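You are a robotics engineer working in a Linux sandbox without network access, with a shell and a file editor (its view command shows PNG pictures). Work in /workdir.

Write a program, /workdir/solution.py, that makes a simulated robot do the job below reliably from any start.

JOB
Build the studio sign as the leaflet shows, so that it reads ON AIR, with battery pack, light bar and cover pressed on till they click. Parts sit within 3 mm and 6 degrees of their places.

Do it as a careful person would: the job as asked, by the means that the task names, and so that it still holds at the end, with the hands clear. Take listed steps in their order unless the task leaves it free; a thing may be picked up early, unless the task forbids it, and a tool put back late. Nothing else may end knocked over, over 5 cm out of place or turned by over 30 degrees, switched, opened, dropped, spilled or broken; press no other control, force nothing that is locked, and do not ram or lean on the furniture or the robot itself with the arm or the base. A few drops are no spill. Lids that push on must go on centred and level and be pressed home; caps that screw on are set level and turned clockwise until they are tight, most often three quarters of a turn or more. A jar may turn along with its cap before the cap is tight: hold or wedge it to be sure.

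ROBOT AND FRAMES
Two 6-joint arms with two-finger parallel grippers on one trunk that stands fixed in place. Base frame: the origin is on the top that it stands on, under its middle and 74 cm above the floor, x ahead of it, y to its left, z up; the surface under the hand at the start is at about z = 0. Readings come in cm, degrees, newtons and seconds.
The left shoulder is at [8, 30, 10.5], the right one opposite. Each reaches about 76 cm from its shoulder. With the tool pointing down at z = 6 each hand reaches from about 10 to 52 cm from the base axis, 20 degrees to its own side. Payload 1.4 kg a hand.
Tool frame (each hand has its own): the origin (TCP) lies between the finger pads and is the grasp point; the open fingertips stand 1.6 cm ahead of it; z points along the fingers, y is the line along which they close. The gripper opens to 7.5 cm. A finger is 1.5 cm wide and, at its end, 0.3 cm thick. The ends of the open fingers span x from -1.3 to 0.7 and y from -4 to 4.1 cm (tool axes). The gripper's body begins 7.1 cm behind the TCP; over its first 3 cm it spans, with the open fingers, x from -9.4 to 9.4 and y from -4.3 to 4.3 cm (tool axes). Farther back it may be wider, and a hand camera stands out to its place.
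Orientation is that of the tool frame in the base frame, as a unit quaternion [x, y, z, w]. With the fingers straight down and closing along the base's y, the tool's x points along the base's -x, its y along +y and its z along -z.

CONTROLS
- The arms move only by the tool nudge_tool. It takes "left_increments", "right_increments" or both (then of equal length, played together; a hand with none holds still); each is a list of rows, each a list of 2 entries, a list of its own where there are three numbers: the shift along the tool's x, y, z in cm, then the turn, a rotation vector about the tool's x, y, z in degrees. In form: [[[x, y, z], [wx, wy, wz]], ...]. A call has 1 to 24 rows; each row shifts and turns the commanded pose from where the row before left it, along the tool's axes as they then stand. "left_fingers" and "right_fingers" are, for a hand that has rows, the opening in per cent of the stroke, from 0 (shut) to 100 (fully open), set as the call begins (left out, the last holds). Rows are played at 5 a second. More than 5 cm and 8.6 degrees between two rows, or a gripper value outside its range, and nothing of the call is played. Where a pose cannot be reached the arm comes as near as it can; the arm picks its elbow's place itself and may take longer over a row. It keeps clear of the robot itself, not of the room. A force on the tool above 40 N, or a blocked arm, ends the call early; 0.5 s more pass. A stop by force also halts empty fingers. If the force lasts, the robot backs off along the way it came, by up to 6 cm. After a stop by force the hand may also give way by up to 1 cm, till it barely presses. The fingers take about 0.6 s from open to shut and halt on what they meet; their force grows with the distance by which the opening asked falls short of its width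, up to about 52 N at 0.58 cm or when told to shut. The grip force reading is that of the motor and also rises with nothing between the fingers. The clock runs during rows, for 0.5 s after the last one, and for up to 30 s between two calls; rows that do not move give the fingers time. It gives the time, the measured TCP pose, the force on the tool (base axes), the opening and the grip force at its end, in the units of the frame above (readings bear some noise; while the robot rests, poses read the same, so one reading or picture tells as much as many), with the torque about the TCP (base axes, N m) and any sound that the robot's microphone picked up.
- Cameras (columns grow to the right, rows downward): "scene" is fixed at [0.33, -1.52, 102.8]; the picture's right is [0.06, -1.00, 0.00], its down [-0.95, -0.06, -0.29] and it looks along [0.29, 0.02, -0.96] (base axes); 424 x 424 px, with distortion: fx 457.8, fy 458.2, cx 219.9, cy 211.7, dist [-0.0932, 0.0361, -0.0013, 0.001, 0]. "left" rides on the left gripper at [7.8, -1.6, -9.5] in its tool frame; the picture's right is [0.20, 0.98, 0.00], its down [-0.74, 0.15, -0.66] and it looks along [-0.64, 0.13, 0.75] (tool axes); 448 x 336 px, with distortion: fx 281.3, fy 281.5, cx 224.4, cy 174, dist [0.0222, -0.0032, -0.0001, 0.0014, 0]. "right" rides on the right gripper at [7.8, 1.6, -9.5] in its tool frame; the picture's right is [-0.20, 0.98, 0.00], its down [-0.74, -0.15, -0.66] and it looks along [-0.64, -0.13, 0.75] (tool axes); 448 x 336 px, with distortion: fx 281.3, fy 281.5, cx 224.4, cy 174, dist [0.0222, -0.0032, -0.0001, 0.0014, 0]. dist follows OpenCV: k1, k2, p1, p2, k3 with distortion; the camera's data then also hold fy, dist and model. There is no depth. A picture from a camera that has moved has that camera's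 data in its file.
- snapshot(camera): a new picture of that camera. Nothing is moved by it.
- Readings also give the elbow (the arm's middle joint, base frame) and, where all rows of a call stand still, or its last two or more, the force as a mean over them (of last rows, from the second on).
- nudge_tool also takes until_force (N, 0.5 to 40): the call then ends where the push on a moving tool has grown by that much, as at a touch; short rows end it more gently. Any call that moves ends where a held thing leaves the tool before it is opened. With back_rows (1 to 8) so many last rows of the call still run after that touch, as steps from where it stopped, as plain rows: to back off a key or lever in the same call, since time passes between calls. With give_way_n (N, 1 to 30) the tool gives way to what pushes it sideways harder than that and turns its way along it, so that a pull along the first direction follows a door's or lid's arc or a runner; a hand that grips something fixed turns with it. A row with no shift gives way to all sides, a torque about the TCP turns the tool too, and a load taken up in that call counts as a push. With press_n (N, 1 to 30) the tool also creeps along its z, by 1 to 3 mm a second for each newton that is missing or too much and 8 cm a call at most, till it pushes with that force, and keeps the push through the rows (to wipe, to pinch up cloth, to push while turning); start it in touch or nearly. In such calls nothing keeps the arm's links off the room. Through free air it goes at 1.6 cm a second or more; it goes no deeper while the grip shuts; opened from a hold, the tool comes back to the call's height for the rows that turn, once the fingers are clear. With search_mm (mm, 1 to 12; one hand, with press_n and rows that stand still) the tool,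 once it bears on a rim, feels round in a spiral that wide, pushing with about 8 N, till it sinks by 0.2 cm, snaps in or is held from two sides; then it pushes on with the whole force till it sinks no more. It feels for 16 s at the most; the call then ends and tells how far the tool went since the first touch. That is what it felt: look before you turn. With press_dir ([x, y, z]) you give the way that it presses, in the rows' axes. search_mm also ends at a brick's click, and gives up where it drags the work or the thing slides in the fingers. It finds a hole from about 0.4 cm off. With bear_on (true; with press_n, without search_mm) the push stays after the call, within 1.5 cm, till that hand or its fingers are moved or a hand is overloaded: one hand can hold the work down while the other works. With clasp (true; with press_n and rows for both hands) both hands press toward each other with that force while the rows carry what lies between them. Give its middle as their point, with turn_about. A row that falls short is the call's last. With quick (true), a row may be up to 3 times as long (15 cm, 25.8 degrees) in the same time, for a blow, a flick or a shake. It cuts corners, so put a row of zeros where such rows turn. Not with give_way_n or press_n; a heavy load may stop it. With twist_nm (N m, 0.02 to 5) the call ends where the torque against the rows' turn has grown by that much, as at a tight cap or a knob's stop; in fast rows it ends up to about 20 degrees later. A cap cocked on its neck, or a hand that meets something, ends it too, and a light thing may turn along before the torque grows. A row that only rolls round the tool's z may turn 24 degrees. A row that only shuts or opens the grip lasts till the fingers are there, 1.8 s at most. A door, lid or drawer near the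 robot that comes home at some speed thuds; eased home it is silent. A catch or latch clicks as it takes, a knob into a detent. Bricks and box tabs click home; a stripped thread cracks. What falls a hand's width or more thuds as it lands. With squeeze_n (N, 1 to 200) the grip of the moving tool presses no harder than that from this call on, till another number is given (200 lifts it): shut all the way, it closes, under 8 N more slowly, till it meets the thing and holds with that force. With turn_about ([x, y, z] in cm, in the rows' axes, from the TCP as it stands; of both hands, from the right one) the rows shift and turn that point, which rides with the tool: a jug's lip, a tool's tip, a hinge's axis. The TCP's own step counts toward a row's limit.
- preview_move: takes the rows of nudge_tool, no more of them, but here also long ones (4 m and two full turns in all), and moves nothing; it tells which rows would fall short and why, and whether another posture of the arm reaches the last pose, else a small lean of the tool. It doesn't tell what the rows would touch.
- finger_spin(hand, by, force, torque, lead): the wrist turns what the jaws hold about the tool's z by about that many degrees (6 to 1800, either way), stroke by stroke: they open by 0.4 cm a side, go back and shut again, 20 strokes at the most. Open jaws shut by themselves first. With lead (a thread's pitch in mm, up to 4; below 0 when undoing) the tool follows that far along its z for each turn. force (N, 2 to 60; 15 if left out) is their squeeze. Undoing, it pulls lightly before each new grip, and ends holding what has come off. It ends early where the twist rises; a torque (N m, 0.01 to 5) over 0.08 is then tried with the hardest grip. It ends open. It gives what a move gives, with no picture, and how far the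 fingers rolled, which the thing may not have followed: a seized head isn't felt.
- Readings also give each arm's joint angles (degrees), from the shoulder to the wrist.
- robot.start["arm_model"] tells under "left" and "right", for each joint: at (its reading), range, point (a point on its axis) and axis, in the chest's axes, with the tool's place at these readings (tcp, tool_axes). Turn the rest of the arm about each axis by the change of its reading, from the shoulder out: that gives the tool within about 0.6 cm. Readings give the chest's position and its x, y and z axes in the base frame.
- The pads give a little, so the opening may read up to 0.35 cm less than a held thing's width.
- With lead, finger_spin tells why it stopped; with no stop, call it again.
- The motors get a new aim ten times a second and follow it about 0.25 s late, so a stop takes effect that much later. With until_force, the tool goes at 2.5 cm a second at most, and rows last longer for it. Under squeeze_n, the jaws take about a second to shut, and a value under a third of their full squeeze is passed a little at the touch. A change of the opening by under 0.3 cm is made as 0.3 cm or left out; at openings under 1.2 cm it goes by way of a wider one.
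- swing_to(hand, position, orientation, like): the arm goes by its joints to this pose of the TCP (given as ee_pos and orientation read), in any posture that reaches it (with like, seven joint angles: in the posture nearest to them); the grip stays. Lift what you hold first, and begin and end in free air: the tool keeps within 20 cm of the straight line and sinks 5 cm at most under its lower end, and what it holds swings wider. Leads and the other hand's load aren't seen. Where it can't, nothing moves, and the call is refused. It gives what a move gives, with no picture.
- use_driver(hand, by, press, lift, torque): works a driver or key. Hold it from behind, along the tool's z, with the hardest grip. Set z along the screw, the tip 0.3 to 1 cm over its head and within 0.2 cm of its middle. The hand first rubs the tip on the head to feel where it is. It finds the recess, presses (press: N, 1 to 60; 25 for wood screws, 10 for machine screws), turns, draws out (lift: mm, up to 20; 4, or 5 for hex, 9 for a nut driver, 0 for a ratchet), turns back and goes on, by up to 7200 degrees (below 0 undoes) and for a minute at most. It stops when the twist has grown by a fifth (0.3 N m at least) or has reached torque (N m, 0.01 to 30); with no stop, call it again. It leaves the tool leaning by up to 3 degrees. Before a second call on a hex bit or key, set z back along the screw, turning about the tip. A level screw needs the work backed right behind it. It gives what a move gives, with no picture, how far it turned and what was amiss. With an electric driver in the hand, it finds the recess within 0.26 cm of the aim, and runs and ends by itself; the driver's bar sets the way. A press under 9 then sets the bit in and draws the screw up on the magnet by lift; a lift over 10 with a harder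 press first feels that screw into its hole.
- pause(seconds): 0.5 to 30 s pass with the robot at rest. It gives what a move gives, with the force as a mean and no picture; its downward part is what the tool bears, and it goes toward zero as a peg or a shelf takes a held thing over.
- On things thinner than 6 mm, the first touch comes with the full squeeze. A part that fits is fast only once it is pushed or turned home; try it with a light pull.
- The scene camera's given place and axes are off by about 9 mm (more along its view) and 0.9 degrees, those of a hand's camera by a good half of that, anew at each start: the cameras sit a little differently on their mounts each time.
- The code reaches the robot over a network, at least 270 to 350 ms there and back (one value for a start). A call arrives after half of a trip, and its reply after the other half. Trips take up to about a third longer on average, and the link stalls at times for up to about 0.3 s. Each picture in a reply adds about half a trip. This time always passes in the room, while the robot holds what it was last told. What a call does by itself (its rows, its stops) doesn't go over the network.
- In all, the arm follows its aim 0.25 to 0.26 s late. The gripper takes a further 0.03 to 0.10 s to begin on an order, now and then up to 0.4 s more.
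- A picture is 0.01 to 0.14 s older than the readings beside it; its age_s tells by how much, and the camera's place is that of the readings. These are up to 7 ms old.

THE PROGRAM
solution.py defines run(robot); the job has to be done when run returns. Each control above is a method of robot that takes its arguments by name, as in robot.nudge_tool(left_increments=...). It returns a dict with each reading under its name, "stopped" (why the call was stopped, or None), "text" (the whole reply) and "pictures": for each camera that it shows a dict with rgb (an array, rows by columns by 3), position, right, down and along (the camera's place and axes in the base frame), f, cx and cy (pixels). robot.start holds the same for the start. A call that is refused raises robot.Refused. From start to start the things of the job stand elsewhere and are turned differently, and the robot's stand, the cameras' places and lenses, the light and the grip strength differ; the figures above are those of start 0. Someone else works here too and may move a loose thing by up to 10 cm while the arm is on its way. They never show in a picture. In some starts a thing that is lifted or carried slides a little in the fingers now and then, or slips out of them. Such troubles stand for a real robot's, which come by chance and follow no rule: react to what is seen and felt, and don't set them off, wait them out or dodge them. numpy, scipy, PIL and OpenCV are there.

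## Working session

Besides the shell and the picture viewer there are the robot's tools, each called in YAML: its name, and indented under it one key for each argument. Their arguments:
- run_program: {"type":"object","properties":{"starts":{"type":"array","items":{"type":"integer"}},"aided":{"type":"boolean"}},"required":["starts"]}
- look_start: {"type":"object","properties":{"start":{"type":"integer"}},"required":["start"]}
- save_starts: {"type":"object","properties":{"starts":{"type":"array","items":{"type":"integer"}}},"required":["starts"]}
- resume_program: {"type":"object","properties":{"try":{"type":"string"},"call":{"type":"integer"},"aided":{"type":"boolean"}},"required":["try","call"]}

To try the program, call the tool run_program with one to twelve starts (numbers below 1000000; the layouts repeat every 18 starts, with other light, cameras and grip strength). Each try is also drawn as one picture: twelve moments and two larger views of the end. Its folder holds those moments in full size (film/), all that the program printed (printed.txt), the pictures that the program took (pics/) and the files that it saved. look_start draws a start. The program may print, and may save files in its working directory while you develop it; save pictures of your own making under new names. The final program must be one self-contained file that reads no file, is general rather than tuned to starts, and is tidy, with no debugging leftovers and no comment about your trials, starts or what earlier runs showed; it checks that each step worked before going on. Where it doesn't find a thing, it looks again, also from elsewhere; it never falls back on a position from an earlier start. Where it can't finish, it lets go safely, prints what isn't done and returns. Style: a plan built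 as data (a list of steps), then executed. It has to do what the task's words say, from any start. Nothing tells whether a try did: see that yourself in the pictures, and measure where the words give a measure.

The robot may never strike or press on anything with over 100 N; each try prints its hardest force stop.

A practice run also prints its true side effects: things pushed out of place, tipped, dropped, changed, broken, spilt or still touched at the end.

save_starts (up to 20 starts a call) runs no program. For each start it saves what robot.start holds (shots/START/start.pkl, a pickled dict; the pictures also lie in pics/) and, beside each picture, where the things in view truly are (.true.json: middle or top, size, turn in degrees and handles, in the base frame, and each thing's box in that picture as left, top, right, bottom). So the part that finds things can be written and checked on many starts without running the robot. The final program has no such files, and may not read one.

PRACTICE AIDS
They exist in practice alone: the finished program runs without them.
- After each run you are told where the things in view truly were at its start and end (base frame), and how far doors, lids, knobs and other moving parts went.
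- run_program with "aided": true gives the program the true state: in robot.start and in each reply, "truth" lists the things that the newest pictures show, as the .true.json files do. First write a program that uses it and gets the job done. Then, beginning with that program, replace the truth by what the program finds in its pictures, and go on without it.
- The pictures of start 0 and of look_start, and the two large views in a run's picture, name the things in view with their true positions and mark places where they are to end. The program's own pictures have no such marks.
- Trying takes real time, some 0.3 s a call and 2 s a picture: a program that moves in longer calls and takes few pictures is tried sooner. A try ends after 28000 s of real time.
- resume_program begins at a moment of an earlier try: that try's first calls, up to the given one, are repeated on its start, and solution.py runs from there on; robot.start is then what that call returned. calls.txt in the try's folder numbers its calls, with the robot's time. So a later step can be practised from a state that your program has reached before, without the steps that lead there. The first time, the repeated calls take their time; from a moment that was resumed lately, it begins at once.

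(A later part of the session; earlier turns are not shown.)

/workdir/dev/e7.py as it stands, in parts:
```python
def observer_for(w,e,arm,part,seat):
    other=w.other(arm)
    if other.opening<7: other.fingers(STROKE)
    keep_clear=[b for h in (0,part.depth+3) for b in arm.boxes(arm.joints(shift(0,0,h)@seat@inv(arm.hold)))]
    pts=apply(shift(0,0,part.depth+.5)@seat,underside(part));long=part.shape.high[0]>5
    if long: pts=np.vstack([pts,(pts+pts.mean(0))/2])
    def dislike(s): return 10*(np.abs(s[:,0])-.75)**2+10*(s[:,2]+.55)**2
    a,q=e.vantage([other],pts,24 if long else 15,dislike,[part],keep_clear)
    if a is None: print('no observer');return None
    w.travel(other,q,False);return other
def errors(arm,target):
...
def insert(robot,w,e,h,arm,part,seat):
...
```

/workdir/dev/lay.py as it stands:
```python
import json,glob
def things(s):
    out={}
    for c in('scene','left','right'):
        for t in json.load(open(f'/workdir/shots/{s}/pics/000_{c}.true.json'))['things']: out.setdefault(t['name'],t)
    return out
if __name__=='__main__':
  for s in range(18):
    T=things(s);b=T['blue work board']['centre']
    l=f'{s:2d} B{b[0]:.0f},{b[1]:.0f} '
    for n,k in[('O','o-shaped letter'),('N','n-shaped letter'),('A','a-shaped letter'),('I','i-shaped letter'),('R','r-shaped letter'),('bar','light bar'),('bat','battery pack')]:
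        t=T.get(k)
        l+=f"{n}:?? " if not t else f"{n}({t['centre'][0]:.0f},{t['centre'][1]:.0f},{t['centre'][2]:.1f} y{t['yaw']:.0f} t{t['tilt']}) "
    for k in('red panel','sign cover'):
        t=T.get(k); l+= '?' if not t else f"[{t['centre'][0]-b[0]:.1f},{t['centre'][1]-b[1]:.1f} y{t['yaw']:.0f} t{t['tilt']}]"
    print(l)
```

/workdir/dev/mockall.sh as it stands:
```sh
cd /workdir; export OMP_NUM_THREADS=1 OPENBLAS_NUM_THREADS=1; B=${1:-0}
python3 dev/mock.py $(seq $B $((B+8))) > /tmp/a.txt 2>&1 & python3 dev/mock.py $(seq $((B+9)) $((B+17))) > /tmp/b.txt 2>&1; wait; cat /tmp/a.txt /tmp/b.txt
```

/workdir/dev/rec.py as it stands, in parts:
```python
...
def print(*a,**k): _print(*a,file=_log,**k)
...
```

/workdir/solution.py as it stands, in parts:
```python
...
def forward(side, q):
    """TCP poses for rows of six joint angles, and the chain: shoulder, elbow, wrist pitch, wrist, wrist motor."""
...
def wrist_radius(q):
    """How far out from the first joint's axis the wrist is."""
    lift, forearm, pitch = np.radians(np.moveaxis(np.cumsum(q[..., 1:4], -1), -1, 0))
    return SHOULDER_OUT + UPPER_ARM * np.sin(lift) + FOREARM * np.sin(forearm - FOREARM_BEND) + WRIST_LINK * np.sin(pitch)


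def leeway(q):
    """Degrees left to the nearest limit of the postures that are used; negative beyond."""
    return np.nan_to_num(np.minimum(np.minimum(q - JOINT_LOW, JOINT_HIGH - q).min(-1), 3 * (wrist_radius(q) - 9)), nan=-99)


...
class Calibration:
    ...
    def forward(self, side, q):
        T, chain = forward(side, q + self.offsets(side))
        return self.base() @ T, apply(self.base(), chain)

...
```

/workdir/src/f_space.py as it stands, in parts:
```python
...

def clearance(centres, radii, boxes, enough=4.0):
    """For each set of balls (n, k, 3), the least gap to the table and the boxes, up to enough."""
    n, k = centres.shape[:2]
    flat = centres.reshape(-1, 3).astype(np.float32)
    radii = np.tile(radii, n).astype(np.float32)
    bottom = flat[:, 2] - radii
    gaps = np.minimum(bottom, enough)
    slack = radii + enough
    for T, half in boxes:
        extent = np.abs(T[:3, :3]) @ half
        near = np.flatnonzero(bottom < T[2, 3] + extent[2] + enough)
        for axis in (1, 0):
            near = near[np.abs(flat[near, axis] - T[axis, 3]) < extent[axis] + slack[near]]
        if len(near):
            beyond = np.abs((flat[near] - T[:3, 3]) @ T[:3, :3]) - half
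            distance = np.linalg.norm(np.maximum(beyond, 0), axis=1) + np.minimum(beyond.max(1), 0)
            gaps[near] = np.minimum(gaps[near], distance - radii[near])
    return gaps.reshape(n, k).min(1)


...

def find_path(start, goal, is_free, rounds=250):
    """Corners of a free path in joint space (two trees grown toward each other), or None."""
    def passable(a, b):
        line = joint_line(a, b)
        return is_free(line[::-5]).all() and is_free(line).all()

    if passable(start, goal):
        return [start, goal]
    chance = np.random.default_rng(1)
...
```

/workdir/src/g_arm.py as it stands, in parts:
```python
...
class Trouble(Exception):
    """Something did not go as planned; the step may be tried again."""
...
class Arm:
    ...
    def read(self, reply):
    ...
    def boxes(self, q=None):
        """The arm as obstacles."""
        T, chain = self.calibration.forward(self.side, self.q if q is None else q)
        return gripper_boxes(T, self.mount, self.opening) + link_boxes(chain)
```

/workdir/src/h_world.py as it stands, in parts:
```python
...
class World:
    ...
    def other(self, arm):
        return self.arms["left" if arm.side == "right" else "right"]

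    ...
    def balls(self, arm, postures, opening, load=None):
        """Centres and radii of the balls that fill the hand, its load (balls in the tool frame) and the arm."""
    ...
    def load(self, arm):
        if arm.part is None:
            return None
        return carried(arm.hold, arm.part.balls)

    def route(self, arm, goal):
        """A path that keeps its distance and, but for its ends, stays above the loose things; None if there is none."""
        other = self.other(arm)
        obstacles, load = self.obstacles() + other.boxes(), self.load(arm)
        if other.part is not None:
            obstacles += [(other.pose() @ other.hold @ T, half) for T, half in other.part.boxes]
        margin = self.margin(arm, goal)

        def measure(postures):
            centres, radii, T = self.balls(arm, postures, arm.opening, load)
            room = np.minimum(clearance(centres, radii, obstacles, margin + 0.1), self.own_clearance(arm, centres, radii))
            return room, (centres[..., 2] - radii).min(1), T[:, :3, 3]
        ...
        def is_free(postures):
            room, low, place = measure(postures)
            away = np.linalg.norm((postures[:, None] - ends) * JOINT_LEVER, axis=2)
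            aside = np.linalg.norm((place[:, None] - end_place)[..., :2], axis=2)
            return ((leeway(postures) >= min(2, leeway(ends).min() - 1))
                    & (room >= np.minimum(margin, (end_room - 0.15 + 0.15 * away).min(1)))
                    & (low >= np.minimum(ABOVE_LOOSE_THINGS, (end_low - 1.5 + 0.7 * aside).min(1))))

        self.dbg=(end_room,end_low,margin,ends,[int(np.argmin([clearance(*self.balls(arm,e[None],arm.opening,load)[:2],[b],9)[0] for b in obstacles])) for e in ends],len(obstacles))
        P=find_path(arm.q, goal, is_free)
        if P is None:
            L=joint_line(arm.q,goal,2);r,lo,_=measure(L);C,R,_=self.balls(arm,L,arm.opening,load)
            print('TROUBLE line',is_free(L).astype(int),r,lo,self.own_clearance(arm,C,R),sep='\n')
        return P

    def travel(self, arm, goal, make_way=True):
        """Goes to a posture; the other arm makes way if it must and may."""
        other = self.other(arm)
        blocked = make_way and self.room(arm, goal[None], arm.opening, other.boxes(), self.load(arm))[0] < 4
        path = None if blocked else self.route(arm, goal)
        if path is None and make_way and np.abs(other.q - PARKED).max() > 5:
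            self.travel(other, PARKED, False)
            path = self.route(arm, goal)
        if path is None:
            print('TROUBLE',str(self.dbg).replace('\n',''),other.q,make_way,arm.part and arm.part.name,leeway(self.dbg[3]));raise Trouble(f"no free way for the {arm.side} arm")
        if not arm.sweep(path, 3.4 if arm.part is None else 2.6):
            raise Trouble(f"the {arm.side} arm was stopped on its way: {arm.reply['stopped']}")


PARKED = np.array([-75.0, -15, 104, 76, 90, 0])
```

```bash
cd /workdir && python3 - <<'E'
p='src/h_world.py';s=open(p).read()
a=s.index("        self.dbg=");b=s.index("    def travel")
s=s[:a]+"        return find_path(arm.q, goal, is_free)\n\n"+s[b:]
a=s.index("        blocked = make_way");b=s.index("        if not arm.sweep")
s=s[:a]+'''        may_move = make_way and np.abs(other.q - PARKED).max() > 5
        centres, radii, _ = self.balls(arm, goal[None], arm.opening, self.load(arm))
        crowded = may_move and clearance(centres, radii, other.boxes(), table=-math.inf)[0] < 4
        path = None if crowded else self.route(arm, goal)
        if path is None and may_move:
            self.travel(other, PARKED, False)
            path = self.route(arm, goal)
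        if path is None:
            raise Trouble(f"no free way for the {arm.side} arm")
'''+s[b:]
open(p,'w').write(s)
p='src/f_space.py';s=open(p).read()
s=s.replace("def clearance(centres, radii, boxes, enough=4.0):","def clearance(centres, radii, boxes, enough=4.0, table=0.0):")
s=s.replace("gaps = np.minimum(bottom, enough)","gaps = np.minimum(bottom - table, enough)")
s=s.replace("rounds=250","rounds=600")
open(p,'w').write(s)
E
python3 - <<'E'
import sys;sys.path.insert(0,'/workdir/dev')
from lay import things
names={}
for s in range(18):
    T=things(s);b=T['blue work board']['centre']
    for n,t in T.items():
        if 'letter' in n or n in('light bar','battery pack','red panel','sign cover','sign plinth','blue work board'): continue
        names.setdefault(n,[]).append((s,round(t['centre'][0]-b[0],1),round(t['centre'][1]-b[1],1),t['centre'][2],t['size'],t['yaw']))
for n,v in names.items():
    print(n,len(v));print('  ',v[0],v[-1]);import numpy as np;A=np.array([x[1:4] for x in v]);print('   ',A.min(0),A.max(0))
E
```

```text
Traceback (most recent call last):
  File "<stdin>", line 8, in <module>
KeyError: 'size'
```

```bash
cd /workdir && python3 - <<'E'
import sys;sys.path.insert(0,'/workdir/dev')
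from lay import things
import numpy as np
names={}
for s in range(18):
    T=things(s);b=T['blue work board']['centre']
    for n,t in T.items():
        if 'letter' in n or n in('light bar','battery pack','red panel','sign cover','sign plinth','blue work board'): continue
        names.setdefault(n,[]).append((s,round(t['centre'][0]-b[0],1),round(t['centre'][1]-b[1],1),t['centre'][2],t))
for n,v in names.items():
    print(n,len(v),[x[0] for x in v]);print('  ',v[0][4]);A=np.array([x[1:4] for x in v]);print('   ',A.min(0),A.max(0))
E
```

```text
field recorder 18 [0, 1, 2, 3, 4, 5, 6, 7, 8, 9, 10, 11, 12, 13, 14, 15, 16, 17]
   {'name': 'field recorder', 'centre': [48.0, 38.5, 3.1], 'size': [11.0, 10.0, 6.1], 'yaw': -90.0, 'tilt': 0, 'foot_top_z': [0.0, 6.1], 'box': [47, 122, 93, 163]}
    [12.5 42.5  3.1] [12.5 42.5  3.1]
purple t-shirt 11 [0, 1, 2, 3, 5, 7, 9, 10, 12, 13, 16]
   {'name': 'purple t-shirt', 'centre': [36.3, -51.2, 4.4], 'corners': [[21.5, -44.7, 0.7], [26.2, -59.6, 0.2], [43.8, -57.5, 6.2], [43.4, -42.2, 0.3]], 'top_z': 14.4, 'own_corners': [[35.5, -41.8, 0.3], [38.1, -52.2, 0.2], [23.4, -43.1, 1.2], [42.2, -44.3, 0.1]], 'lies_open': 0.12, 'neck': [33.1, -62.2, 0.5], 'box': [413, 158, 445, 264]}
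    [  0.7 -47.2   4.3] [  0.8 -47.2   4.4]
blue lead 18 [0, 1, 2, 3, 4, 5, 6, 7, 8, 9, 10, 11, 12, 13, 14, 15, 16, 17]
   {'name': 'blue lead', 'centre': [33.4, 49.5, 0.3], 'corners': [[31.4, 61.2, 0.7], [31.4, 39.5, 0.2], [35.2, 39.8, 0.2], [35.6, 61.2, 0.7]], 'top_z': 0.7, 'box': [14, 188, 62, 199]}
    [-2.1 53.5  0.3] [-2.1 53.5  0.3]
headphone amp 18 [0, 1, 2, 3, 4, 5, 6, 7, 8, 9, 10, 11, 12, 13, 14, 15, 16, 17]
   {'name': 'headphone amp', 'centre': [48.0, 51.5, 3.7], 'size': [9.0, 10.0, 7.4], 'yaw': -90.0, 'tilt': 0, 'foot_top_z': [0.0, 7.4], 'box': [-5, 113, 17, 157]}
    [12.5 55.5  3.7] [12.5 55.5  3.7]
studio sign leaflet 8 [0, 4, 12, 13, 14, 15, 16, 17]
   {'name': 'studio sign leaflet', 'centre': [61.2, -4.2, 13.3], 'size': [42.0, 19.3, 26.5], 'yaw': -90.0, 'tilt': 0, 'foot_top_z': [0.0, 26.5], 'box': [147, 10, 355, 140]}
    [25.5 -2.5 13.3] [25.9  2.5 13.3]
purple lead 16 [1, 2, 3, 4, 5, 6, 7, 8, 9, 10, 11, 13, 14, 15, 16, 17]
   {'name': 'purple lead', 'centre': [25.5, 49.5, 0.3], 'corners': [[23.4, 61.2, 0.6], [23.6, 39.7, 0.2], [27.0, 39.4, 0.2], [27.6, 61.2, 0.6]], 'top_z': 0.6, 'box': [60, 175, 101, 207]}
    [-10.   53.5   0.3] [-10.   53.5   0.3]
blue plug 3 [6, 8, 11]
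   {'name': 'blue plug', 'centre': [35.6, 44.5, 0.7], 'size': [1.4, 1.4, 7.0], 'yaw': 0.0, 'tilt': 90, 'foot_top_z': [0.0, 1.4], 'box': [25, 136, 46, 146]}
    [ 0.1 68.5  0.7] [ 0.1 68.5  0.7]
```

```bash
cd /workdir && cat > /tmp/t.py <<'E'
exec(open('/workdir/dev/common.py').read())
q=np.array([[-80,-18,96,78,90,0.],[-82.0, -20, 95, 78, 90, 0]]);print(wrist_radius(q),forward('left',q)[0][:,:3,3])
E
python3 /tmp/t.py; sed -i 's/^PARKED = .*/PARKED = np.array([-80.0, -18, 96, 78, 90, 0])/' src/h_world.py; cat src/*.py dev/rec.py dev/aid.py dev/e7.py > solution.py; sh dev/mockall.sh | grep -v '^  '
```

```text
[19.57 18.44] [[ 9.87 51.97 22.83]
 [ 9.07 51.86 24.04]]
start 0 t 595 calls 227 pics 57 cpu 12
TROUBLE no free way for the right arm
start 1 t 376 calls 145 pics 37 cpu 14
start 2 t 585 calls 226 pics 57 cpu 13
start 3 t 556 calls 219 pics 57 cpu 13
TROUBLE no free way for the right arm
start 4 t 281 calls 106 pics 27 cpu 11
TROUBLE no free way for the right arm
start 5 t 356 calls 132 pics 33 cpu 11
TROUBLE no free way for the left arm
start 6 t 460 calls 172 pics 45 cpu 11
TROUBLE no free way for the right arm
start 7 t 394 calls 150 pics 37 cpu 12
TROUBLE no free way for the right arm
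start 8 t 148 calls 49 pics 13 cpu 6
TROUBLE no free way for the right arm
start 9 t 362 calls 136 pics 35 cpu 11
numpy/linalg/_linalg.py:2431: RuntimeWarning: invalid value encountered in det
 "<string>", line 63, in untwist
numpy.linalg.LinAlgError: SVD did not converge

start 10 t 351 calls 134 pics 34 cpu 8
TROUBLE no free way for the right arm
start 11 t 142 calls 49 pics 13 cpu 6
TROUBLE no free way for the left arm
start 12 t 312 calls 114 pics 27 cpu 10
TROUBLE unknown battery pack
start 13 t 36 calls 8 pics 4 cpu 0
TROUBLE no free way for the right arm
start 14 t 206 calls 74 pics 20 cpu 8
TROUBLE no free way for the right arm
start 15 t 179 calls 65 pics 18 cpu 8
TROUBLE unknown letter R
start 16 t 305 calls 119 pics 30 cpu 7
TROUBLE no free way for the right arm
start 17 t 187 calls 67 pics 18 cpu 8
```

```bash
cd /workdir && python3 - <<'E'
p='dev/e7.py';s=open(p).read()
s=s.replace("    w.travel(other,q,False);return other","    try: w.travel(other,q,False)\n    except Trouble: print('no observer way');return None\n    return other")
open(p,'w').write(s)
p='src/h_world.py';s=open(p).read()
s=s.replace('''        other = self.other(arm)
        may_move''','''        if leeway(goal) < -2:
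            raise Trouble(f"a place is out of the {arm.side} arm's reach")
        other = self.other(arm)
        may_move''')
open(p,'w').write(s)
E
cat src/*.py dev/rec.py dev/aid.py dev/e7.py > solution.py; sh dev/mockall.sh | grep -v '^  '
```

```text
start 0 t 595 calls 227 pics 57 cpu 11
no observer way
start 1 t 539 calls 210 pics 54 cpu 17
start 2 t 585 calls 226 pics 57 cpu 13
start 3 t 556 calls 219 pics 57 cpu 12
no observer way
no observer way
start 4 t 608 calls 237 pics 57 cpu 21
no observer way
start 5 t 518 calls 197 pics 50 cpu 15
TROUBLE no free way for the left arm
start 6 t 460 calls 172 pics 45 cpu 11
no observer way
no observer way
start 7 t 614 calls 236 pics 57 cpu 20
no observer way
no observer way
start 8 t 666 calls 248 pics 57 cpu 19
no observer way
start 9 t 579 calls 220 pics 56 cpu 15
TROUBLE a place is out of the left arm's reach
start 10 t 351 calls 134 pics 34 cpu 8
no observer way
no observer way
TROUBLE no free way for the left arm
start 11 t 525 calls 194 pics 45 cpu 20
no observer way
start 12 t 625 calls 235 pics 56 cpu 16
TROUBLE unknown battery pack
start 13 t 36 calls 8 pics 4 cpu 0
no observer way
no observer way
start 14 t 610 calls 231 pics 57 cpu 23
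no observer way
no observer way
start 15 t 566 calls 217 pics 55 cpu 19
TROUBLE unknown letter R
start 16 t 305 calls 119 pics 30 cpu 7
no observer way
no observer way
no observer
no observer way
start 17 t 522 calls 201 pics 49 cpu 22
```

run_program:
  starts: [1,3,6,14]
  aided: true

```text
start 1: the program ran to its end; ended at 283 s after 131 calls; force stops 0; side effects: none; picture: runs/014_start1/film.png
truly, at the start (base frame, cm): o-shaped letter middle [19.6, 11.8, 2.9], turned 88.0 degrees; n-shaped letter middle [53.6, 29.2, 0.6], turned 114.0 degrees; a-shaped letter middle [49.7, 20.8, 3.5], turned 132.0 degrees; i-shaped letter middle [43.8, 28.1, 3.5], turned 130.0 degrees; r-shaped letter middle [26.6, 35.2, 0.6], turned 146.0 degrees; red panel middle [35.5, -22.3, 4.9], turned 0.0 degrees; light bar middle [39.5, 0.0, 1.7], turned -90.0 degrees; battery pack middle [45.1, 2.6, 2.0], turned 155.0 degrees; sign cover middle [35.5, -33.5, 1.9], turned 0.0 degrees; field recorder middle [48.0, 38.5, 3.1], turned -90.0 degrees; blue lead middle [33.4, 49.5, 0.3]; purple t-shirt middle [36.3, -51.2, 4.4], its own corners (two of the hem, then the upper outer ends) [[35.5, -41.8, 0.3], [38.1, -52.2, 0.2], [23.4, -43.1, 1.2], [42.2, -44.3, 0.1]], the middle of its top edge [33.1, -62.2, 0.5], 12% lying open; headphone amp middle [48.0, 51.5, 3.7], turned -90.0 degrees; purple lead middle [25.5, 49.5, 0.3]; blue work board middle [35.5, -4.0, 1.3], turned -90.0 degrees; sign plinth middle [29.1, -4.0, 6.1], turned -90.0 degrees
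truly, at the end (base frame, cm): o-shaped letter middle [25.5, 4.7, 5.1], turned 90.0 degrees; n-shaped letter middle [53.6, 29.2, 0.6], turned 114.0 degrees; a-shaped letter middle [49.7, 20.8, 3.5], turned 132.0 degrees; i-shaped letter middle [43.8, 28.1, 3.5], turned 130.0 degrees; r-shaped letter middle [26.6, 35.2, 0.6], turned 146.0 degrees; red panel middle [35.5, -22.3, 4.9], turned 0.0 degrees; light bar middle [29.0, -4.1, 3.7], turned -90.0 degrees; battery pack middle [32.1, -4.0, 4.0], turned 91.0 degrees; sign cover middle [35.5, -33.5, 1.9], turned 0.0 degrees; field recorder middle [48.0, 38.5, 3.1], turned -90.0 degrees; sign plinth middle [29.2, -4.0, 6.1], turned -90.0 degrees; headphone amp middle [48.0, 51.5, 3.7], turned -90.0 degrees; blue work board middle [35.5, -4.0, 1.3], turned -90.0 degrees; blue lead middle [33.4, 49.5, 0.3]; studio sign leaflet middle [61.1, -4.2, 13.3], turned -90.0 degrees; purple lead middle [25.5, 49.5, 0.3]

start 3: the program ran to its end; ended at 379 s after 210 calls; force stops 0; side effects: none; picture: runs/014_start3/film.png
truly, at the start (base frame, cm): o-shaped letter middle [17.4, 15.5, 2.9], turned 151.0 degrees; n-shaped letter middle [49.3, 29.2, 3.5], turned 85.0 degrees; a-shaped letter middle [40.1, 22.1, 3.5], turned 131.0 degrees; i-shaped letter middle [33.9, 35.2, 0.6], turned -154.0 degrees; r-shaped letter middle [17.3, 25.1, 0.6], turned 77.0 degrees; red panel middle [35.5, -22.3, 4.9], turned 0.0 degrees; light bar middle [46.5, 8.1, 1.3], turned -83.0 degrees; battery pack middle [43.7, -6.6, 2.0], turned -116.0 degrees; sign cover middle [35.5, -33.5, 1.9], turned 0.0 degrees; field recorder middle [48.0, 38.5, 3.1], turned -90.0 degrees; purple t-shirt middle [36.3, -51.2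, 4.4], its own corners (two of the hem, then the upper outer ends) [[35.5, -41.8, 0.3], [38.1, -52.2, 0.2], [23.4, -43.1, 1.2], [42.2, -44.3, 0.1]], the middle of its top edge [33.1, -62.2, 0.5], 12% lying open; blue lead middle [33.4, 49.5, 0.3]; headphone amp middle [48.0, 51.5, 3.7], turned -90.0 degrees; purple lead middle [25.5, 49.5, 0.3]; blue work board middle [35.5, -4.0, 1.3], turned -90.0 degrees; sign plinth middle [29.1, -4.0, 6.1], turned -90.0 degrees
truly, at the end (base frame, cm): o-shaped letter middle [25.4, 4.7, 5.1], turned 90.0 degrees; n-shaped letter middle [25.5, 1.0, 5.1], turned -90.0 degrees; a-shaped letter middle [40.1, 22.1, 3.5], turned 131.0 degrees; i-shaped letter middle [33.9, 35.2, 0.6], turned -154.0 degrees; r-shaped letter middle [17.3, 25.1, 0.6], turned 77.0 degrees; red panel middle [35.5, -22.3, 4.9], turned 0.0 degrees; light bar middle [28.8, -4.0, 3.7], turned -90.0 degrees; battery pack middle [32.1, -4.0, 3.7], turned -90.0 degrees; sign cover middle [35.5, -33.5, 1.9], turned 0.0 degrees; purple lead middle [25.5, 49.5, 0.3]; purple plug middle [23.4, 63.4, 0.6], turned 0.0 degrees; sign plinth middle [29.2, -4.0, 6.1], turned -90.0 degrees; purple plug middle [27.6, 63.4, 0.6], turned 0.0 degrees; blue lead middle [33.4, 49.5, 0.3]; blue work board middle [35.5, -4.0, 1.3], turned -90.0 degrees; field recorder middle [48.0, 38.5, 3.1], turned -90.0 degrees

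start 6: the program crashed; ended at 36 s after 20 calls; force stops 0; side effects: none; picture: runs/014_start6/film.png
truly, at the start (base frame, cm): o-shaped letter middle [32.4, -6.3, 3.5], turned 153.0 degrees; n-shaped letter middle [41.0, 4.5, 3.5], turned -99.0 degrees; a-shaped letter middle [48.2, 3.0, 3.5], turned 33.0 degrees; i-shaped letter middle [35.5, 7.0, 3.5], turned -90.0 degrees; r-shaped letter middle [12.3, 5.6, 2.9], turned 94.0 degrees; red panel middle [35.5, -42.3, 4.9], turned 0.0 degrees; light bar middle [45.1, -16.9, 1.3], turned 110.0 degrees; battery pack middle [42.7, -36.9, 2.0], turned 78.0 degrees; sign cover middle [35.5, -53.5, 1.9], turned 0.0 degrees; headphone amp middle [48.0, 31.5, 3.7], turned -90.0 degrees; blue lead middle [33.4, 29.5, 0.3]; blue work board middle [35.5, -24.0, 1.3], turned -90.0 degrees; sign plinth middle [29.1, -24.0, 6.1], turned -90.0 degrees; field recorder middle [48.0, 18.5, 3.1], turned -90.0 degrees; purple lead middle [25.5, 29.5, 0.3]; blue plug middle [35.6, 44.5, 0.7], turned 0.0 degrees
truly, at the end (base frame, cm): o-shaped letter middle [32.4, -6.3, 3.5], turned 153.0 degrees; n-shaped letter middle [41.0, 4.5, 3.5], turned -99.0 degrees; a-shaped letter middle [48.2, 3.0, 3.5], turned 33.0 degrees; i-shaped letter middle [35.5, 7.0, 3.5], turned -90.0 degrees; r-shaped letter middle [12.3, 5.6, 2.9], turned 94.0 degrees; red panel middle [35.5, -42.3, 4.9], turned 0.0 degrees; light bar middle [45.1, -16.9, 1.3], turned 110.0 degrees; battery pack middle [42.7, -36.9, 2.0], turned 78.0 degrees; sign cover middle [35.5, -53.5, 1.9], turned 0.0 degrees; sign plinth middle [29.1, -24.0, 6.1], turned -90.0 degrees; blue work board middle [35.5, -24.0, 1.3], turned -90.0 degrees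; purple t-shirt middle [36.3, -71.2, 4.4], its own corners (two of the hem, then the upper outer ends) [[35.5, -61.8, 0.3], [38.1, -72.2, 0.2], [23.4, -63.1, 1.2], [42.2, -64.3, 0.1]], the middle of its top edge [33.1, -82.2, 0.5], 12% lying open; studio sign leaflet middle [61.6, -28.5, 13.3], turned -90.0 degrees
Traceback (most recent call last):
  File "solution.py", line 1834, in run
    robot,w,e,pl,h,more=setup(robot)
                        ~~~~~^^^^^^^
  File "solution.py", line 1784, in setup
    w.travel(arm,e.vantage([arm],pts+(0,dy*s,0),dist,lambda s:8*(1-s@d))[1]);print('cal',e.look(arm).fit)
    ~~~~~~~~^^^^^^^^^^^^^^^^^^^^^^^^^^^^^^^^^^^^^^^^^^^^^^^^^^^^^^^^^^^^^^^^
  File "solution.py", line 1156, in travel
    if leeway(goal) < -2:
       ~~~~~~^^^^^^
  File "solution.py", line 153, in leeway
    return np.nan_to_num(np.minimum(np.minimum(q - JOINT_LOW, JOINT_HIGH - q).min(-1), 3 * (wrist_radius(q) - 9)), nan=-99)
                                               ~~^~~~~~~~~~~
TypeError: unsupported operand type(s) for -: 'NoneType' and 'float'

start 14: the program ran to its end; ended at 53 s after 28 calls; force stops 0; side effects: none; picture: runs/014_start14/film.png
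truly, at the start (base frame, cm): o-shaped letter middle [13.3, -6.1, 0.9], turned -42.0 degrees; n-shaped letter middle [48.6, 19.8, 0.6], turned -113.0 degrees; a-shaped letter middle [44.5, 15.2, 3.5], turned -167.0 degrees; i-shaped letter middle [32.0, 29.7, 0.6], turned 23.0 degrees; r-shaped letter middle [25.3, 22.8, 3.5], turned -153.0 degrees; red panel middle [30.5, -27.3, 4.9], turned 0.0 degrees; light bar middle [38.8, 2.8, 1.3], turned 109.0 degrees; battery pack middle [42.0, -11.5, 2.0], turned 146.0 degrees; sign cover middle [30.5, -38.5, 1.9], turned 0.0 degrees; field recorder middle [43.0, 33.5, 3.1], turned -90.0 degrees; headphone amp middle [43.0, 46.5, 3.7], turned -90.0 degrees; blue lead middle [28.4, 44.5, 0.3]; blue work board middle [30.5, -9.0, 1.3], turned -90.0 degrees; studio sign leaflet middle [56.0, -9.0, 13.3], turned -90.0 degrees; purple lead middle [20.5, 44.5, 0.3]; sign plinth middle [24.1, -9.0, 6.1], turned -90.0 degrees
truly, at the end (base frame, cm): o-shaped letter middle [13.3, -6.1, 0.9], turned -42.0 degrees; n-shaped letter middle [48.6, 19.8, 0.6], turned -113.0 degrees; a-shaped letter middle [44.5, 15.2, 3.5], turned -167.0 degrees; r-shaped letter middle [25.3, 22.8, 3.5], turned -153.0 degrees; red panel middle [30.5, -27.3, 4.9], turned 0.0 degrees; light bar middle [38.8, 2.8, 1.3], turned 109.0 degrees; battery pack middle [37.2, -8.7, 2.0], turned 150.0 degrees; sign cover middle [30.5, -38.5, 1.9], turned 0.0 degrees; blue work board middle [30.5, -9.0, 1.3], turned -90.0 degrees; studio sign leaflet middle [56.0, -9.0, 13.3], turned -90.0 degrees; sign plinth middle [24.1, -9.0, 6.1], turned -90.0 degrees; field recorder middle [43.0, 33.5, 3.1], turned -90.0 degrees; purple t-shirt middle [31.3, -56.2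, 4.4], its own corners (two of the hem, then the upper outer ends) [[30.5, -46.8, 0.3], [33.1, -57.2, 0.2], [18.4, -48.1, 1.2], [37.2, -49.3, 0.1]], the middle of its top edge [28.1, -67.2, 0.5], 12% lying open
```

```bash
cd /workdir && cut -c1-260 runs/014_start3/log.txt
```

```text
mount 0.9474635933300536
mount 0.7880618312471046
cal 0.7695860951500113
cal 0.7229715311935696
cal 0.798855333169674
cal 0.7123850854232898
== battery pack
  pick fit 0.83 [ 0.13 -0.96 -0.13 -0.04  0.17 -0.17]
  pick fit 0.93 [-0.06 -0.01  0.04  0.13  0.06 -0.  ]
  settle 0.05917014753740561
  closed battery pack 2.6 2.54 59.3
  off [ 0.04  0.01  0.09 -0.35 -0.01 -0.13]
battery pack right seat 1.2 [ 0.    0.26 -0.97] 65.3
  staging 0.7987175353921614 0.8537593188804559 [ 0.01  0.   -0.05  0.01 -0.76 -0.06]
  hover settle 0.21 fits [0.78 0.72 0.8  0.72] dhold [-0.03  0.01  0.03  0.01 -0.13  0.03] own only [ 0.02  0.   -0.02 -0.04  0.09 -0.02] err [ 0.08 -0.01 -0.18 -0.52  0.34  0.91] truth (array([0.04, 0.  , 0.08]), -89.0, 1)
  hover settle 0.06 fits [0.79 0.71 0.81 0.68] dhold [ 0.02  0.   -0.03 -0.    0.01  0.01] own only [-0.03 -0.    0.03  0.04 -0.03 -0.02] err [-0.11 -0.12 -0.05 -0.75  0.74 -0.01] truth (array([ 0.01, -0.1 ,  0.05]), -90.0, 2)
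  hover settle 0.17 fits [0.8  0.71 0.81 0.69] dhold [-0.04 -0.01  0.05  0.13 -0.14  0.02] own only [ 0.01  0.   -0.01 -0.06  0.06 -0.06] err [ 0.13  0.03 -0.06 -0.52  0.42 -0.15] truth (array([-0.01,  0.05,  0.06]), -90.0, 1)
checkpoint pack 52
  to 0.6 [ 0.17  0.09  0.7  -0.04 -0.12  0.23]
    F [5.1 5.9 3.1] lead [ 0.55 -1.5   1.54 -1.13 -0.97 -0.47] tau [ 0.07 -1.35 -3.05 -1.89  0.02  0.29]
  to 0.0 [ 0.16  0.12  0.6   0.17 -0.32  0.27]
    F [5.1 4.7 4.1] lead [ 0.52 -1.    1.9  -1.7  -0.96  1.  ] tau [-0.19 -1.63 -3.02 -1.65  0.07  0.2 ]
  to -0.6 [ 0.13  0.12  0.3   0.25 -0.39  0.31]
    F [ 2.1  2.  11.2] lead [ 0.48  1.78  2.17 -2.18 -0.96  1.  ] tau [-0.03 -3.94 -3.75 -0.83  0.04  0.05]
  to -1.2 [ 0.11  0.11  0.14  0.4  -0.52  0.22]
    F [ 0.4  3.6 14. ] lead [-0.59  2.29  2.52 -2.85 -0.96  0.92] tau [ 0.84 -4.9  -4.49 -0.88 -0.29  0.1 ]
  to -2.0 [ 0.11  0.12 -0.22  0.89 -0.92  0.21]
    F [-0.3  1.  13.5] lead [-0.57  3.2   2.3  -2.92 -0.9   0.92] tau [ 0.39 -4.45 -3.51 -0.17 -0.01 -0.08]
  to -3.0 [ 0.11  0.12 -0.26  0.9  -0.92  0.21]
    F [-0.9  1.4 20.5] lead [-0.56  3.89  3.64 -4.95 -0.89  0.92] tau [ 0.62 -6.79 -5.25 -0.21 -0.11 -0.04]
  to -4.0 [ 0.1   0.12 -0.35  1.22 -1.23  0.21]
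    F [-2.8  0.9 24.7] lead [-0.56  5.06  4.21 -6.24 -0.89  0.92] tau [ 0.93 -7.85 -5.6   0.36 -0.19 -0.06]
    F [-2.7 -1.8  6.2] lead [-0.48  1.42  0.93 -0.89 -0.88  0.73] tau [ 0.3  -1.69 -0.41  0.91 -0.   -0.18]
  result (array([ 0.03,  0.  , -0.05]), -90.0, 1)
== light bar
  locate light bar [0.76 0.76 0.7  0.7 ]
  pick fit 0.82 [-0.14 -0.02  0.13 -0.15 -0.22 -0.1 ]
  settle 0.09643223256444
  closed light bar 2.2 2.07 58.7
  off [-0.05  0.14 -0.02 -0.39 -0.12  0.  ]
light bar left hand over 11.0 [-0.5  -0.87  0.  ] 136.8
  held fit 0.7379639606139708
  hand-over fit 0.53 [-0.45  0.25 -0.43 -0.4  -0.12  0.35]
  hand-over fit 0.59 [-0.13  0.43 -0.14  0.79 -0.62  0.53]
  hand-over fit 0.57 [-0.15  0.37 -0.14  0.86 -0.35  0.67]
  settle 0.14773664865789587
  closed light bar 1.4 1.33 58.9
  off [ 0.01  0.1  -0.11 -0.08 -0.46 -0.13]
light bar right seat 5.5 [ 0.26  0.   -0.97] 160.3
  staging 0.896773763603806 0.4402406385679901 [-0.17 -0.02 -0.03  0.12 -1.16 -0.03]
  hover settle 0.24 fits [0.86 0.65 0.42 0.56] dhold [ 0.07 -0.   -0.25 -0.02  0.58 -0.23] own only [-0.1  -0.02  0.31  0.16 -0.79  0.08] err [-0.02 -0.32 -0.05 -0.89 -0.48  0.37] truth (array([-0.06,  0.01, -0.05]), -90.0, 179)
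  hover settle 0.12 fits [0.88 0.66 0.44 0.59] dhold [ 0.01  0.03 -0.01  0.29 -0.03  0.13] own only [ 0.01 -0.01  0.09 -0.01 -0.05  0.09] err [-0.01 -0.15  0.   -0.15 -1.17 -0.11] truth (array([ 0.04,  0.05, -0.  ]), -90.0, 179)
  hover settle 0.10 fits [0.85 0.66 0.46 0.6 ] dhold [-0.05  0.01  0.   -0.02  0.02  0.08] own only [ 0.15 -0.01 -0.01  0.09  0.12  0.01] err [-0.07  0.05  0.01 -0.03 -1.32 -0.02] truth (array([ 0.01, -0.05, -0.01]), -90.0, 179)
checkpoint bar 111
  to 0.6 [-0.01  0.2   0.83  0.62 -0.09  0.2 ]
    F [-0.5  0.6  2.8] lead [-0.59  1.59  1.04 -0.84 -0.57 -0.65] tau [ 0.22 -0.96 -0.79 -0.09 -0.06  0.08]
  to 0.0 [-0.01  0.16  0.78  0.54 -0.01  0.06]
    F [0.6 0.5 6.3] lead [-0.52  1.81  1.93 -2.04  1.23  0.73] tau [ 0.07 -2.5  -2.19 -0.6  -0.19 -0.15]
  to -0.6 [ 0.    0.1   0.43  0.59 -0.03 -0.02]
    F [-0.1  1.  10. ] lead [-0.44  2.1   2.13 -2.48  1.25  0.73] tau [ 0.37 -3.43 -2.82 -0.32 -0.12 -0.1 ]
  to -1.2 [-0.1   0.18  0.32  0.68 -0.08 -0.03]
    F [ 2.3  2.1 14.2] lead [ 0.43  2.53  2.71 -3.35  1.22  0.53] tau [-0.1  -4.77 -4.42 -0.76  0.11 -0.18]
  to -2.0 [-0.07  0.16  0.24  0.8  -0.28  0.01]
    F [-0.5  0.7 16.7] lead [-0.63  3.22  3.51 -4.64  1.15 -0.87] tau [ 0.33 -5.48 -4.23 -0.12 -0.11  0.04]
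  to -3.0 [-0.05  0.2   0.14  1.53 -0.85  0.02]
    F [-2.  -1.4 21.4] lead [-0.63  4.73  3.63 -5.35  1.15 -0.87] tau [ 0.32 -7.08 -4.88  0.21 -0.21  0.09]
  to -4.0 [-0.03  0.23  0.05  2.14 -1.33  0.02]
    F [-2.5 -1.1 27.5] lead [-0.64  6.17  3.89 -6.28  1.16 -0.88] tau [ 0.56 -9.01 -6.42  0.15 -0.23  0.07]
    F [-2.4 -0.2  4. ] lead [-0.49  1.52  0.91 -1.    0.9  -0.7 ] tau [ 0.67 -1.08 -0.39  0.49 -0.24  0.12]
  result (array([0.02, 0.  , 0.25]), -90.0, 177)
== letter O
  pick fit 0.64 [-0.05  0.02  0.05 -0.37  0.15 -0.82]
  settle 0.12791225562919945
  closed letter O 1.15 1.01 59.1
  off [-0.06 -0.01 -0.04  0.54 -0.16 -0.1 ]
letter O left seat 1.8 [ 0.  0. -1.] 239.2
  staging 0.7546077926629636 0.6859717579111405 [ 0.05 -0.01 -0.02  0.13 -0.29  0.13]
  hover settle 0.11 fits [0.74 0.6  0.7  0.61] dhold [-0.03  0.04  0.   -0.12  0.51 -0.19] own only [ 0.06 -0.07 -0.04  0.5  -0.63  0.32] err [ 0.21 -0.04  0.05  0.54 -0.6  -0.38] truth (array([ 0.05,  0.07, -0.13]), 90.0, 1)
  hover settle 0.10 fits [0.74 0.63 0.7  0.64] dhold [-0.03  0.01 -0.03  0.02  0.07 -0.06] own only [ 0.09 -0.06  0.02  0.46 -0.16  0.19] err [ 0.11 -0.08  0.1   0.61 -0.7   0.64] truth (array([-0.05,  0.11, -0.09]), 91.0, 1)
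  hover settle 0.12 fits [0.74 0.62 0.7  0.66] dhold [-0.03  0.    0.01 -0.01 -0.09 -0.04] own only [ 0.12 -0.06  0.03  0.43  0.08  0.13] err [-0.02 -0.15  0.06  0.49 -0.77  1.01] truth (array([-0.02,  0.07, -0.14]), 91.0, 1)
checkpoint O 153
  to 0.6 [-0.03  0.    0.56  0.1  -0.04 -0.32]
    F [ 3.6 -6.   0.9] lead [-0.66 -1.21  0.86 -0.88 -1.   -0.54] tau [ 0.15 -0.42 -2.1  -1.62  0.07 -0.1 ]
  to 0.0 [-0.03 -0.02 -0.04 -0.12 -0.16 -0.24]
    F [ 0.2 -0.8  2.1] lead [-0.66  1.4   0.5  -0.48 -0.97  0.83] tau [ 0.16 -0.62 -0.65 -0.09  0.08 -0.07]
  to -0.6 [-0.04 -0.01 -0.1  -0.12 -0.16 -0.24]
    F [ 1.2 -3.9  8.9] lead [-0.66  1.66  1.41 -1.64 -0.97  0.84] tau [ 0.46 -2.68 -2.94 -0.55  0.04 -0.09]
    F [ 1.1 -2.7  7.2] lead [-0.53  1.2   0.85 -0.81 -0.9   0.73] tau [ 0.28 -2.23 -2.36 -0.45  0.05 -0.11]
  result (array([ 0.02,  0.  , -0.13]), 90.0, 0)
== letter N
  locate letter N [0.81 0.57]
  pick fit 0.69 [-0.04 -0.34  0.18 -0.11  0.07 -0.57]
  settle 0.1265095889312389
  closed letter N 1.15 1.01 59.5
  off [-0.03 -0.12 -0.11  0.45 -0.2  -0.11]
letter N left seat 1.3 [ 0.26  0.   -0.97] 302.3
  staging 0.8744082339731462 0.6002492182610569 [-0.22  0.02  0.13  0.02 -0.16  0.17]
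  hover settle 0.29 fits [0.73 0.7  0.65 0.71] dhold [ 0.03  0.   -0.    0.07  0.1  -0.03] own only [ 0.1  -0.03 -0.03  0.3   0.97  0.17] err [ 0.04  0.01 -0.22  0.7   0.73 -0.06] truth (array([ 0.05, -0.07, -0.06]), -90.0, 1)
checkpoint N 181
  to 0.6 [0.01 0.05 0.81 0.01 0.04 0.05]
    F [ 4.3 -4.6  1.4] lead [ 0.63 -1.05  1.26 -1.4   0.93  0.77] tau [-0.3  -0.57 -2.08 -1.51  0.11 -0.25]
  to 0.0 [-0.02  0.05  0.2  -0.15 -0.03  0.13]
    F [ 1.7 -0.7  3.6] lead [ 0.59  1.53  0.86 -1.02  0.93  0.64] tau [-0.3  -1.19 -1.37 -0.41  0.1  -0.12]
  to -0.6 [-0.01  0.06 -0.14 -0.21 -0.17  0.12]
    F [ 0.9 -1.4  6. ] lead [ 0.56  1.78  1.13 -1.42  0.86 -0.81] tau [-0.01 -1.87 -1.94 -0.37 -0.03 -0.  ]
    F [ 0.7 -0.9  3.8] lead [ 0.53  1.17  0.85 -0.81  0.89 -0.72] tau [-0.05 -1.2  -1.26 -0.27 -0.08  0.03]
  result (array([ 0.12,  0.1 , -0.13]), -90.0, 0)
== letter R
  locate letter R [0.7  0.61 0.6  0.57]
  pick fit 0.42 [-0.69  0.34  0.   -0.02 -0.12 -0.33]
  pick fit 0.41 [-0.   -0.03  0.   -0.01 -0.08  0.05]
  pick fit 0.46 [-0.   -0.04  0.01  0.04 -0.16 -0.21]
  settle 6.8232356903825915
  closed letter R 5.8 0.0 44.8
TROUBLE the fingers missed the letter R
```

```bash
cd /workdir && cut -c1-260 runs/014_start1/log.txt | grep -v '    F'; echo; cat runs/014_start14/log.txt runs/014_start6/log.txt
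```

```text
mount 0.9430455267894169
mount 0.8941205981271667
cal 0.7842199799155269
cal 0.7404213992647902
cal 0.8153354413436816
cal 0.754897136673823
== battery pack
  pick fit 0.91 [ 0.15 -0.01 -0.22  0.35 -0.4   0.07]
  pick fit 0.95 [ 0.04  0.06 -0.05 -0.11  0.05 -0.54]
  pick fit 0.93 [-0.03 -0.14  0.02 -0.05  0.04 -0.09]
  settle 0.3408122162525456
  closed battery pack 3.2 3.11 56.6
  off [-0.31 -0.05 -0.1   0.27 -0.5   0.36]
battery pack left seat 1.5 [-0.26  0.   -0.97] 76.8
  staging 0.8010469988462136 0.8698160066927892 [ 0.23 -0.01 -0.12  0.1   0.54 -0.17]
  hover settle 0.35 fits [0.81 0.73 0.79 0.73] dhold [ 0.03 -0.01 -0.04  0.06 -0.08  0.04] own only [-0.04  0.01  0.05 -0.06 -0.15 -0.1 ] err [-0.02 -0.03 -0.27 -0.02 -0.75  0.35] truth (array([ 0.06, -0.07,  0.07]), 91.0, 1)
checkpoint pack 51
  to 0.6 [ 0.08  0.09  0.82 -0.24 -0.08  0.42]
  to 0.0 [ 0.1  -0.01  0.65 -0.31 -0.12  0.38]
  to -0.6 [ 0.1  -0.02  0.58 -0.35 -0.13  0.37]
  search ue: [-0.06, -0.07, 0.02]
right_opening: 7.51
right_finger_force: 0.0
right_joint angles: [75.5, -26.3, 0.0, 136.3, 36.6, 130.0, 96.3]
right_elbow: [3.6, -39.4, 34.2]
left joints allow a turn about the tool's z of: [80.0, -160.0]
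the left tool went since the first touch: [-0.14, 0.09, -0.61]
chest position: [-0.01, -0.01, 10.49]
chest axes: [[1.0, 0.0, 0.0001], [0.0, 1.0, 0.0], [-0.0001, 0.0, 1.0]] [-0.04  0.03 -0.02 -0.19 -0.01  0.27]
  result (array([0.03, 0.  , 0.25]), 91.0, 1)
== light bar
  pick fit 0.81 [ 0.03  0.01 -0.04  0.12  0.07 -0.  ]
  pick fit 0.92 [ 0.   -0.   -0.03  0.1   0.04  0.08]
  settle 0.7074535556289796
  closed light bar 1.4 1.3 56.4
  off [-0.37 -0.18 -0.56 -0.55 -0.13 -2.66]
light bar right seat 5.1 [-0.26  0.   -0.97] 161.7
  staging 0.9047162293199196 0.8691641900132936 [-0.24 -0.02 -0.13  0.12 -0.49 -0.13]
  hover settle 0.20 fits [0.9  0.67 0.89 0.7 ] dhold [ 0.06 -0.   -0.11  0.31  0.13 -0.12] own only [-0.05 -0.01  0.08 -0.14 -0.18  0.01] err [-0.03 -0.05 -0.07 -0.52 -1.02  0.05] truth (array([-0.03, -0.06, -0.03]), -90.0, 1)
checkpoint bar 84
  to 0.6 [-0.17  0.06  0.86  0.34 -0.25  0.19]
  to 0.0 [-0.17  0.07  0.82  0.47 -0.13  0.15]
  to -0.6 [-0.17  0.04  0.68  0.52 -0.17  0.14]
  search  [0.09, 0.12, 0.16]
right_opening: 1.3
right_finger_force: 57.3
right_joint angles: [53.8, 14.5, 0.0, 101.6, 45.0, 79.6, -37.0]
right_elbow: [11.12, -23.08, 36.09]
right joints allow a turn about the tool's z of: [160.0, -40.0]
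the right tool went since the first touch: [0.01, -0.01, -0.03]
chest position: [-0.01, -0.01, 10.49]
chest axes: [[1.0, 0.0, 0.0001], [0.0, 1.0, 0.0], [-0.0001, 0.0, 1.0]] [-0.15  0.14  0.57  1.98 -1.11  0.16]
  result (array([ 0.21, -0.1 ,  0.25]), -90.0, 57)
== letter O
  pick fit 0.67 [ 0.03  0.05  0.07  0.13  0.35 -0.26]
  pick fit 0.71 [ 0.01 -0.02 -0.02 -0.09  0.03  0.04]
  settle 0.11045245773335385
  closed letter O 1.15 1.03 57.1
  off [ 0.02  0.02  0.14  0.17  0.2  -2.4 ]
letter O left seat 1.8 [ 0.  0. -1.] 238.9
  staging 0.7718090098149608 0.6712411998752301 [ 0.04 -0.04 -0.04  0.43 -1.11  0.14]
  hover settle 0.23 fits [0.77 0.6  0.72 0.62] dhold [-0.19 -0.03 -0.12  0.17  0.6  -0.07] own only [ 0.2   0.02  0.11  0.05 -0.56  0.24] err [-0.15 -0.24 -0.01  1.89  0.05 -0.07] truth (array([ 0.07,  0.14, -0.27]), 90.0, 2)
  hover settle 0.14 fits [0.76 0.61 0.73 0.66] dhold [ 0.07  0.06  0.08 -0.01  0.2   0.19] own only [ 0.12 -0.04  0.06  0.1  -0.41  0.06] err [ 0.03  0.   -0.03  3.14 -1.24 -0.4 ] truth (array([ 0.06,  0.05, -0.15]), 90.0, 4)
checkpoint O 121
  to 0.6 [ 0.05 -0.02  0.55  0.   -0.06  0.1 ]
  to 0.0 [ 0.06 -0.1   0.11 -0.3  -0.13 -0.02]
  to -0.6 [ 0.03 -0.09  0.02 -0.29 -0.13  0.03]
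  result (array([ 0.12,  0.  , -0.13]), 90.0, 0)
== letter N
  locate letter N [0.77 0.61 0.54 0.43]
TROUBLE no way to take the letter N to its place

mount 0.9450430686872769
mount 0.8895486083399867
cal 0.6687957978419777
cal 0.749807834414323
cal 0.8207041810727417
cal 0.7969687096650478
== battery pack
  pick fit 0.10 [ 0.44 -0.21  0.02  0.01 -0.04  0.39]
TROUBLE the battery pack is not where it was
mount 0.9522818520644184
mount 0.849839000670195
cal 0.8775979390483389
cal 0.8010488950696001
```

```bash
cd /workdir && cat > dev/mv.py <<'E'
import sys,numpy as np
np.set_printoptions(precision=2,suppress=True,linewidth=200)
a,b=int(sys.argv[2]),int(sys.argv[3])
for l in open(f'/workdir/runs/{sys.argv[1]}/moves.txt'):
    n,s,k,t,q0,g,q,h0,h,l0,l1,F,M=eval(l)
    if a<=n<=b: print(n,s[0],k,'q',np.round(q,0),'req',np.array(g)-q0,'miss',np.array(q)-g,'F',F)
E
python3 dev/mv.py 014_start3 198 210; python3 dev/mv.py 014_start1 60 75; sed -n '200,210p' runs/014_start3/calls.txt | cut -c1-200; ls runs/014_start3 | head -20
```

```text
198 r 11 q [ 78.  39.  58.  48.  83. -28.] req [ 5.27  4.57  3.33 -6.31 15.01 31.28] miss [ -5.27  -4.52  -3.53   6.31 -15.01 -31.21] F [0.0, -0.5, 2.5]
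200 r 11 q [ 78.  39.  59.  47.  83. -27.] req [ 5.29  4.51  3.36 -6.34 15.05 31.14] miss [ -5.29  -4.48  -3.35   6.07 -14.84 -30.71] F [1.1, 0.3, 3.1]
202 r 11 q [ 78.  39.  59.  47.  83. -27.] req [ 5.35  4.48  2.88 -5.77 15.02 30.83] miss [ -5.35  -4.43  -3.18   5.77 -15.01 -30.82] F [0.4, 0.3, 2.9]
203 r 12 q [ 78.  39.  59.  47.  83. -27.] req [ 4.94  8.55  1.08 -7.83 14.81 30.47] miss [ -4.94  -8.53  -1.08   7.83 -14.81 -30.46] F [1.1, 0.1, 3.0]
205 r 26 q [ 79.  40.  62.  44.  86. -23.] req [ 4.79 10.22  0.04 -8.49 14.74 30.33] miss [ -4.03  -9.55   3.24   5.79 -12.53 -26.05] F [0.8, 0.5, 2.4]
206 r 1 q [ 79.  40.  62.  44.  86. -23.] req [ 4.54  7.96  0.   -8.6  13.03 25.41] miss [ -4.51  -7.95   0.01   8.6  -12.96 -25.4 ] F [0.3, 0.2, 1.9]
207 r 1 q [ 79.  40.  62.  44.  86. -23.] req [ 4.5   7.95  0.   -8.61 12.95 25.4 ] miss [ -4.48  -7.95   0.02   8.61 -12.95 -25.4 ] F [0.4, -0.2, 3.5]
210 r 9 q [ 79.  40.  62.  44.  86. -22.] req [ 4.51  3.71 -0.12 -3.05 12.74 26.51] miss [ -4.47  -3.67   0.35   3.05 -12.31 -25.74] F [1.7, 0.1, 2.2]
63 l 31 q [-80. -18.  95.  78.  90.  -0.] req [-132.99  -47.87   19.48   20.55    8.75   37.35] miss [ 0.24  0.19 -0.66  0.21 -0.21 -0.28] F [1.4, 2.8, 3.3]
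64 r 21 q [ 45.  37.  61.  67.  79. -46.] req [ -31.27   64.02  -76.41   31.06  -50.89 -142.55] miss [ 0.42 -1.01  1.21 -0.7  -0.19  0.24] F [-8.4, -5.9, -3.9]
66 r 1 q [ 44.  37.  61.  67.  78. -47.] req [-0.67  0.34  0.01 -0.73 -0.09 -0.56] miss [-0.1   0.45 -0.23  0.71 -0.06 -0.12] F [-4.8, -3.4, -0.8]
68 r 8 q [ 45.  39.  69.  55.  79. -46.] req [  1.28   2.17   7.35 -10.66   0.19   1.24] miss [-0.49 -0.8   0.12 -0.51  0.14 -0.09] F [1.1, -0.8, 3.0]
69 r 5 q [ 46.  41.  70.  54.  78. -45.] req [ 0.78  1.52  0.89 -1.25 -0.06  0.38] miss [ 0.03  0.54  0.03 -0.24 -0.38 -0.08] F [-1.5, -3.1, 1.4]
70 r 1 q [ 46.  41.  69.  55.  78. -48.] req [ 0.    0.   -0.99  1.42  0.   -2.2 ] miss [0.   0.   0.19 0.07 0.   0.1 ] F [-6.1, -6.0, -1.3]
71 r 1 q [ 46.  41.  68.  56.  78. -48.] req [ 0.    0.   -0.22  0.    0.   -0.27] miss [ 0.    0.   -1.36  0.79  0.   -0.03] F [-6.0, -6.0, -0.3]
73 r 6 q [ 46.  41.  62.  62.  78. -48.] req [ 0.   -0.23 -6.43  6.66  0.    0.  ] miss [ 0.18  0.23  1.32 -1.18 -0.02 -0.08] F [-7.1, -7.7, -2.2]
74 r 16 q [ 53.  15.  93.  54.  81. -37.] req [  7.87 -25.61  31.45  -7.9    2.26  10.84] miss [-0.21 -0.42 -0.4   0.44  0.46  0.73] F [5.4, 5.3, 1.2]
200 366.9 s nudge_tool
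201 367.2 s snapshot
202 368.6 s nudge_tool
203 369.6 s nudge_tool
204 371.4 s nudge_tool
205 372.4 s nudge_tool
206 373.4 s nudge_tool
207 374.5 s nudge_tool
208 376.1 s nudge_tool
209 377.6 s nudge_tool
210 378.6 s nudge_tool
calls.txt
cp_N.pkl
cp_O.pkl
cp_bar.pkl
cp_pack.pkl
film
film.png
log.txt
moves.txt
pics
printed.txt
solution.py
v000.pkl
v001.pkl
v002.pkl
v003.pkl
v004.pkl
v005.pkl
v006.pkl
v007.pkl
```

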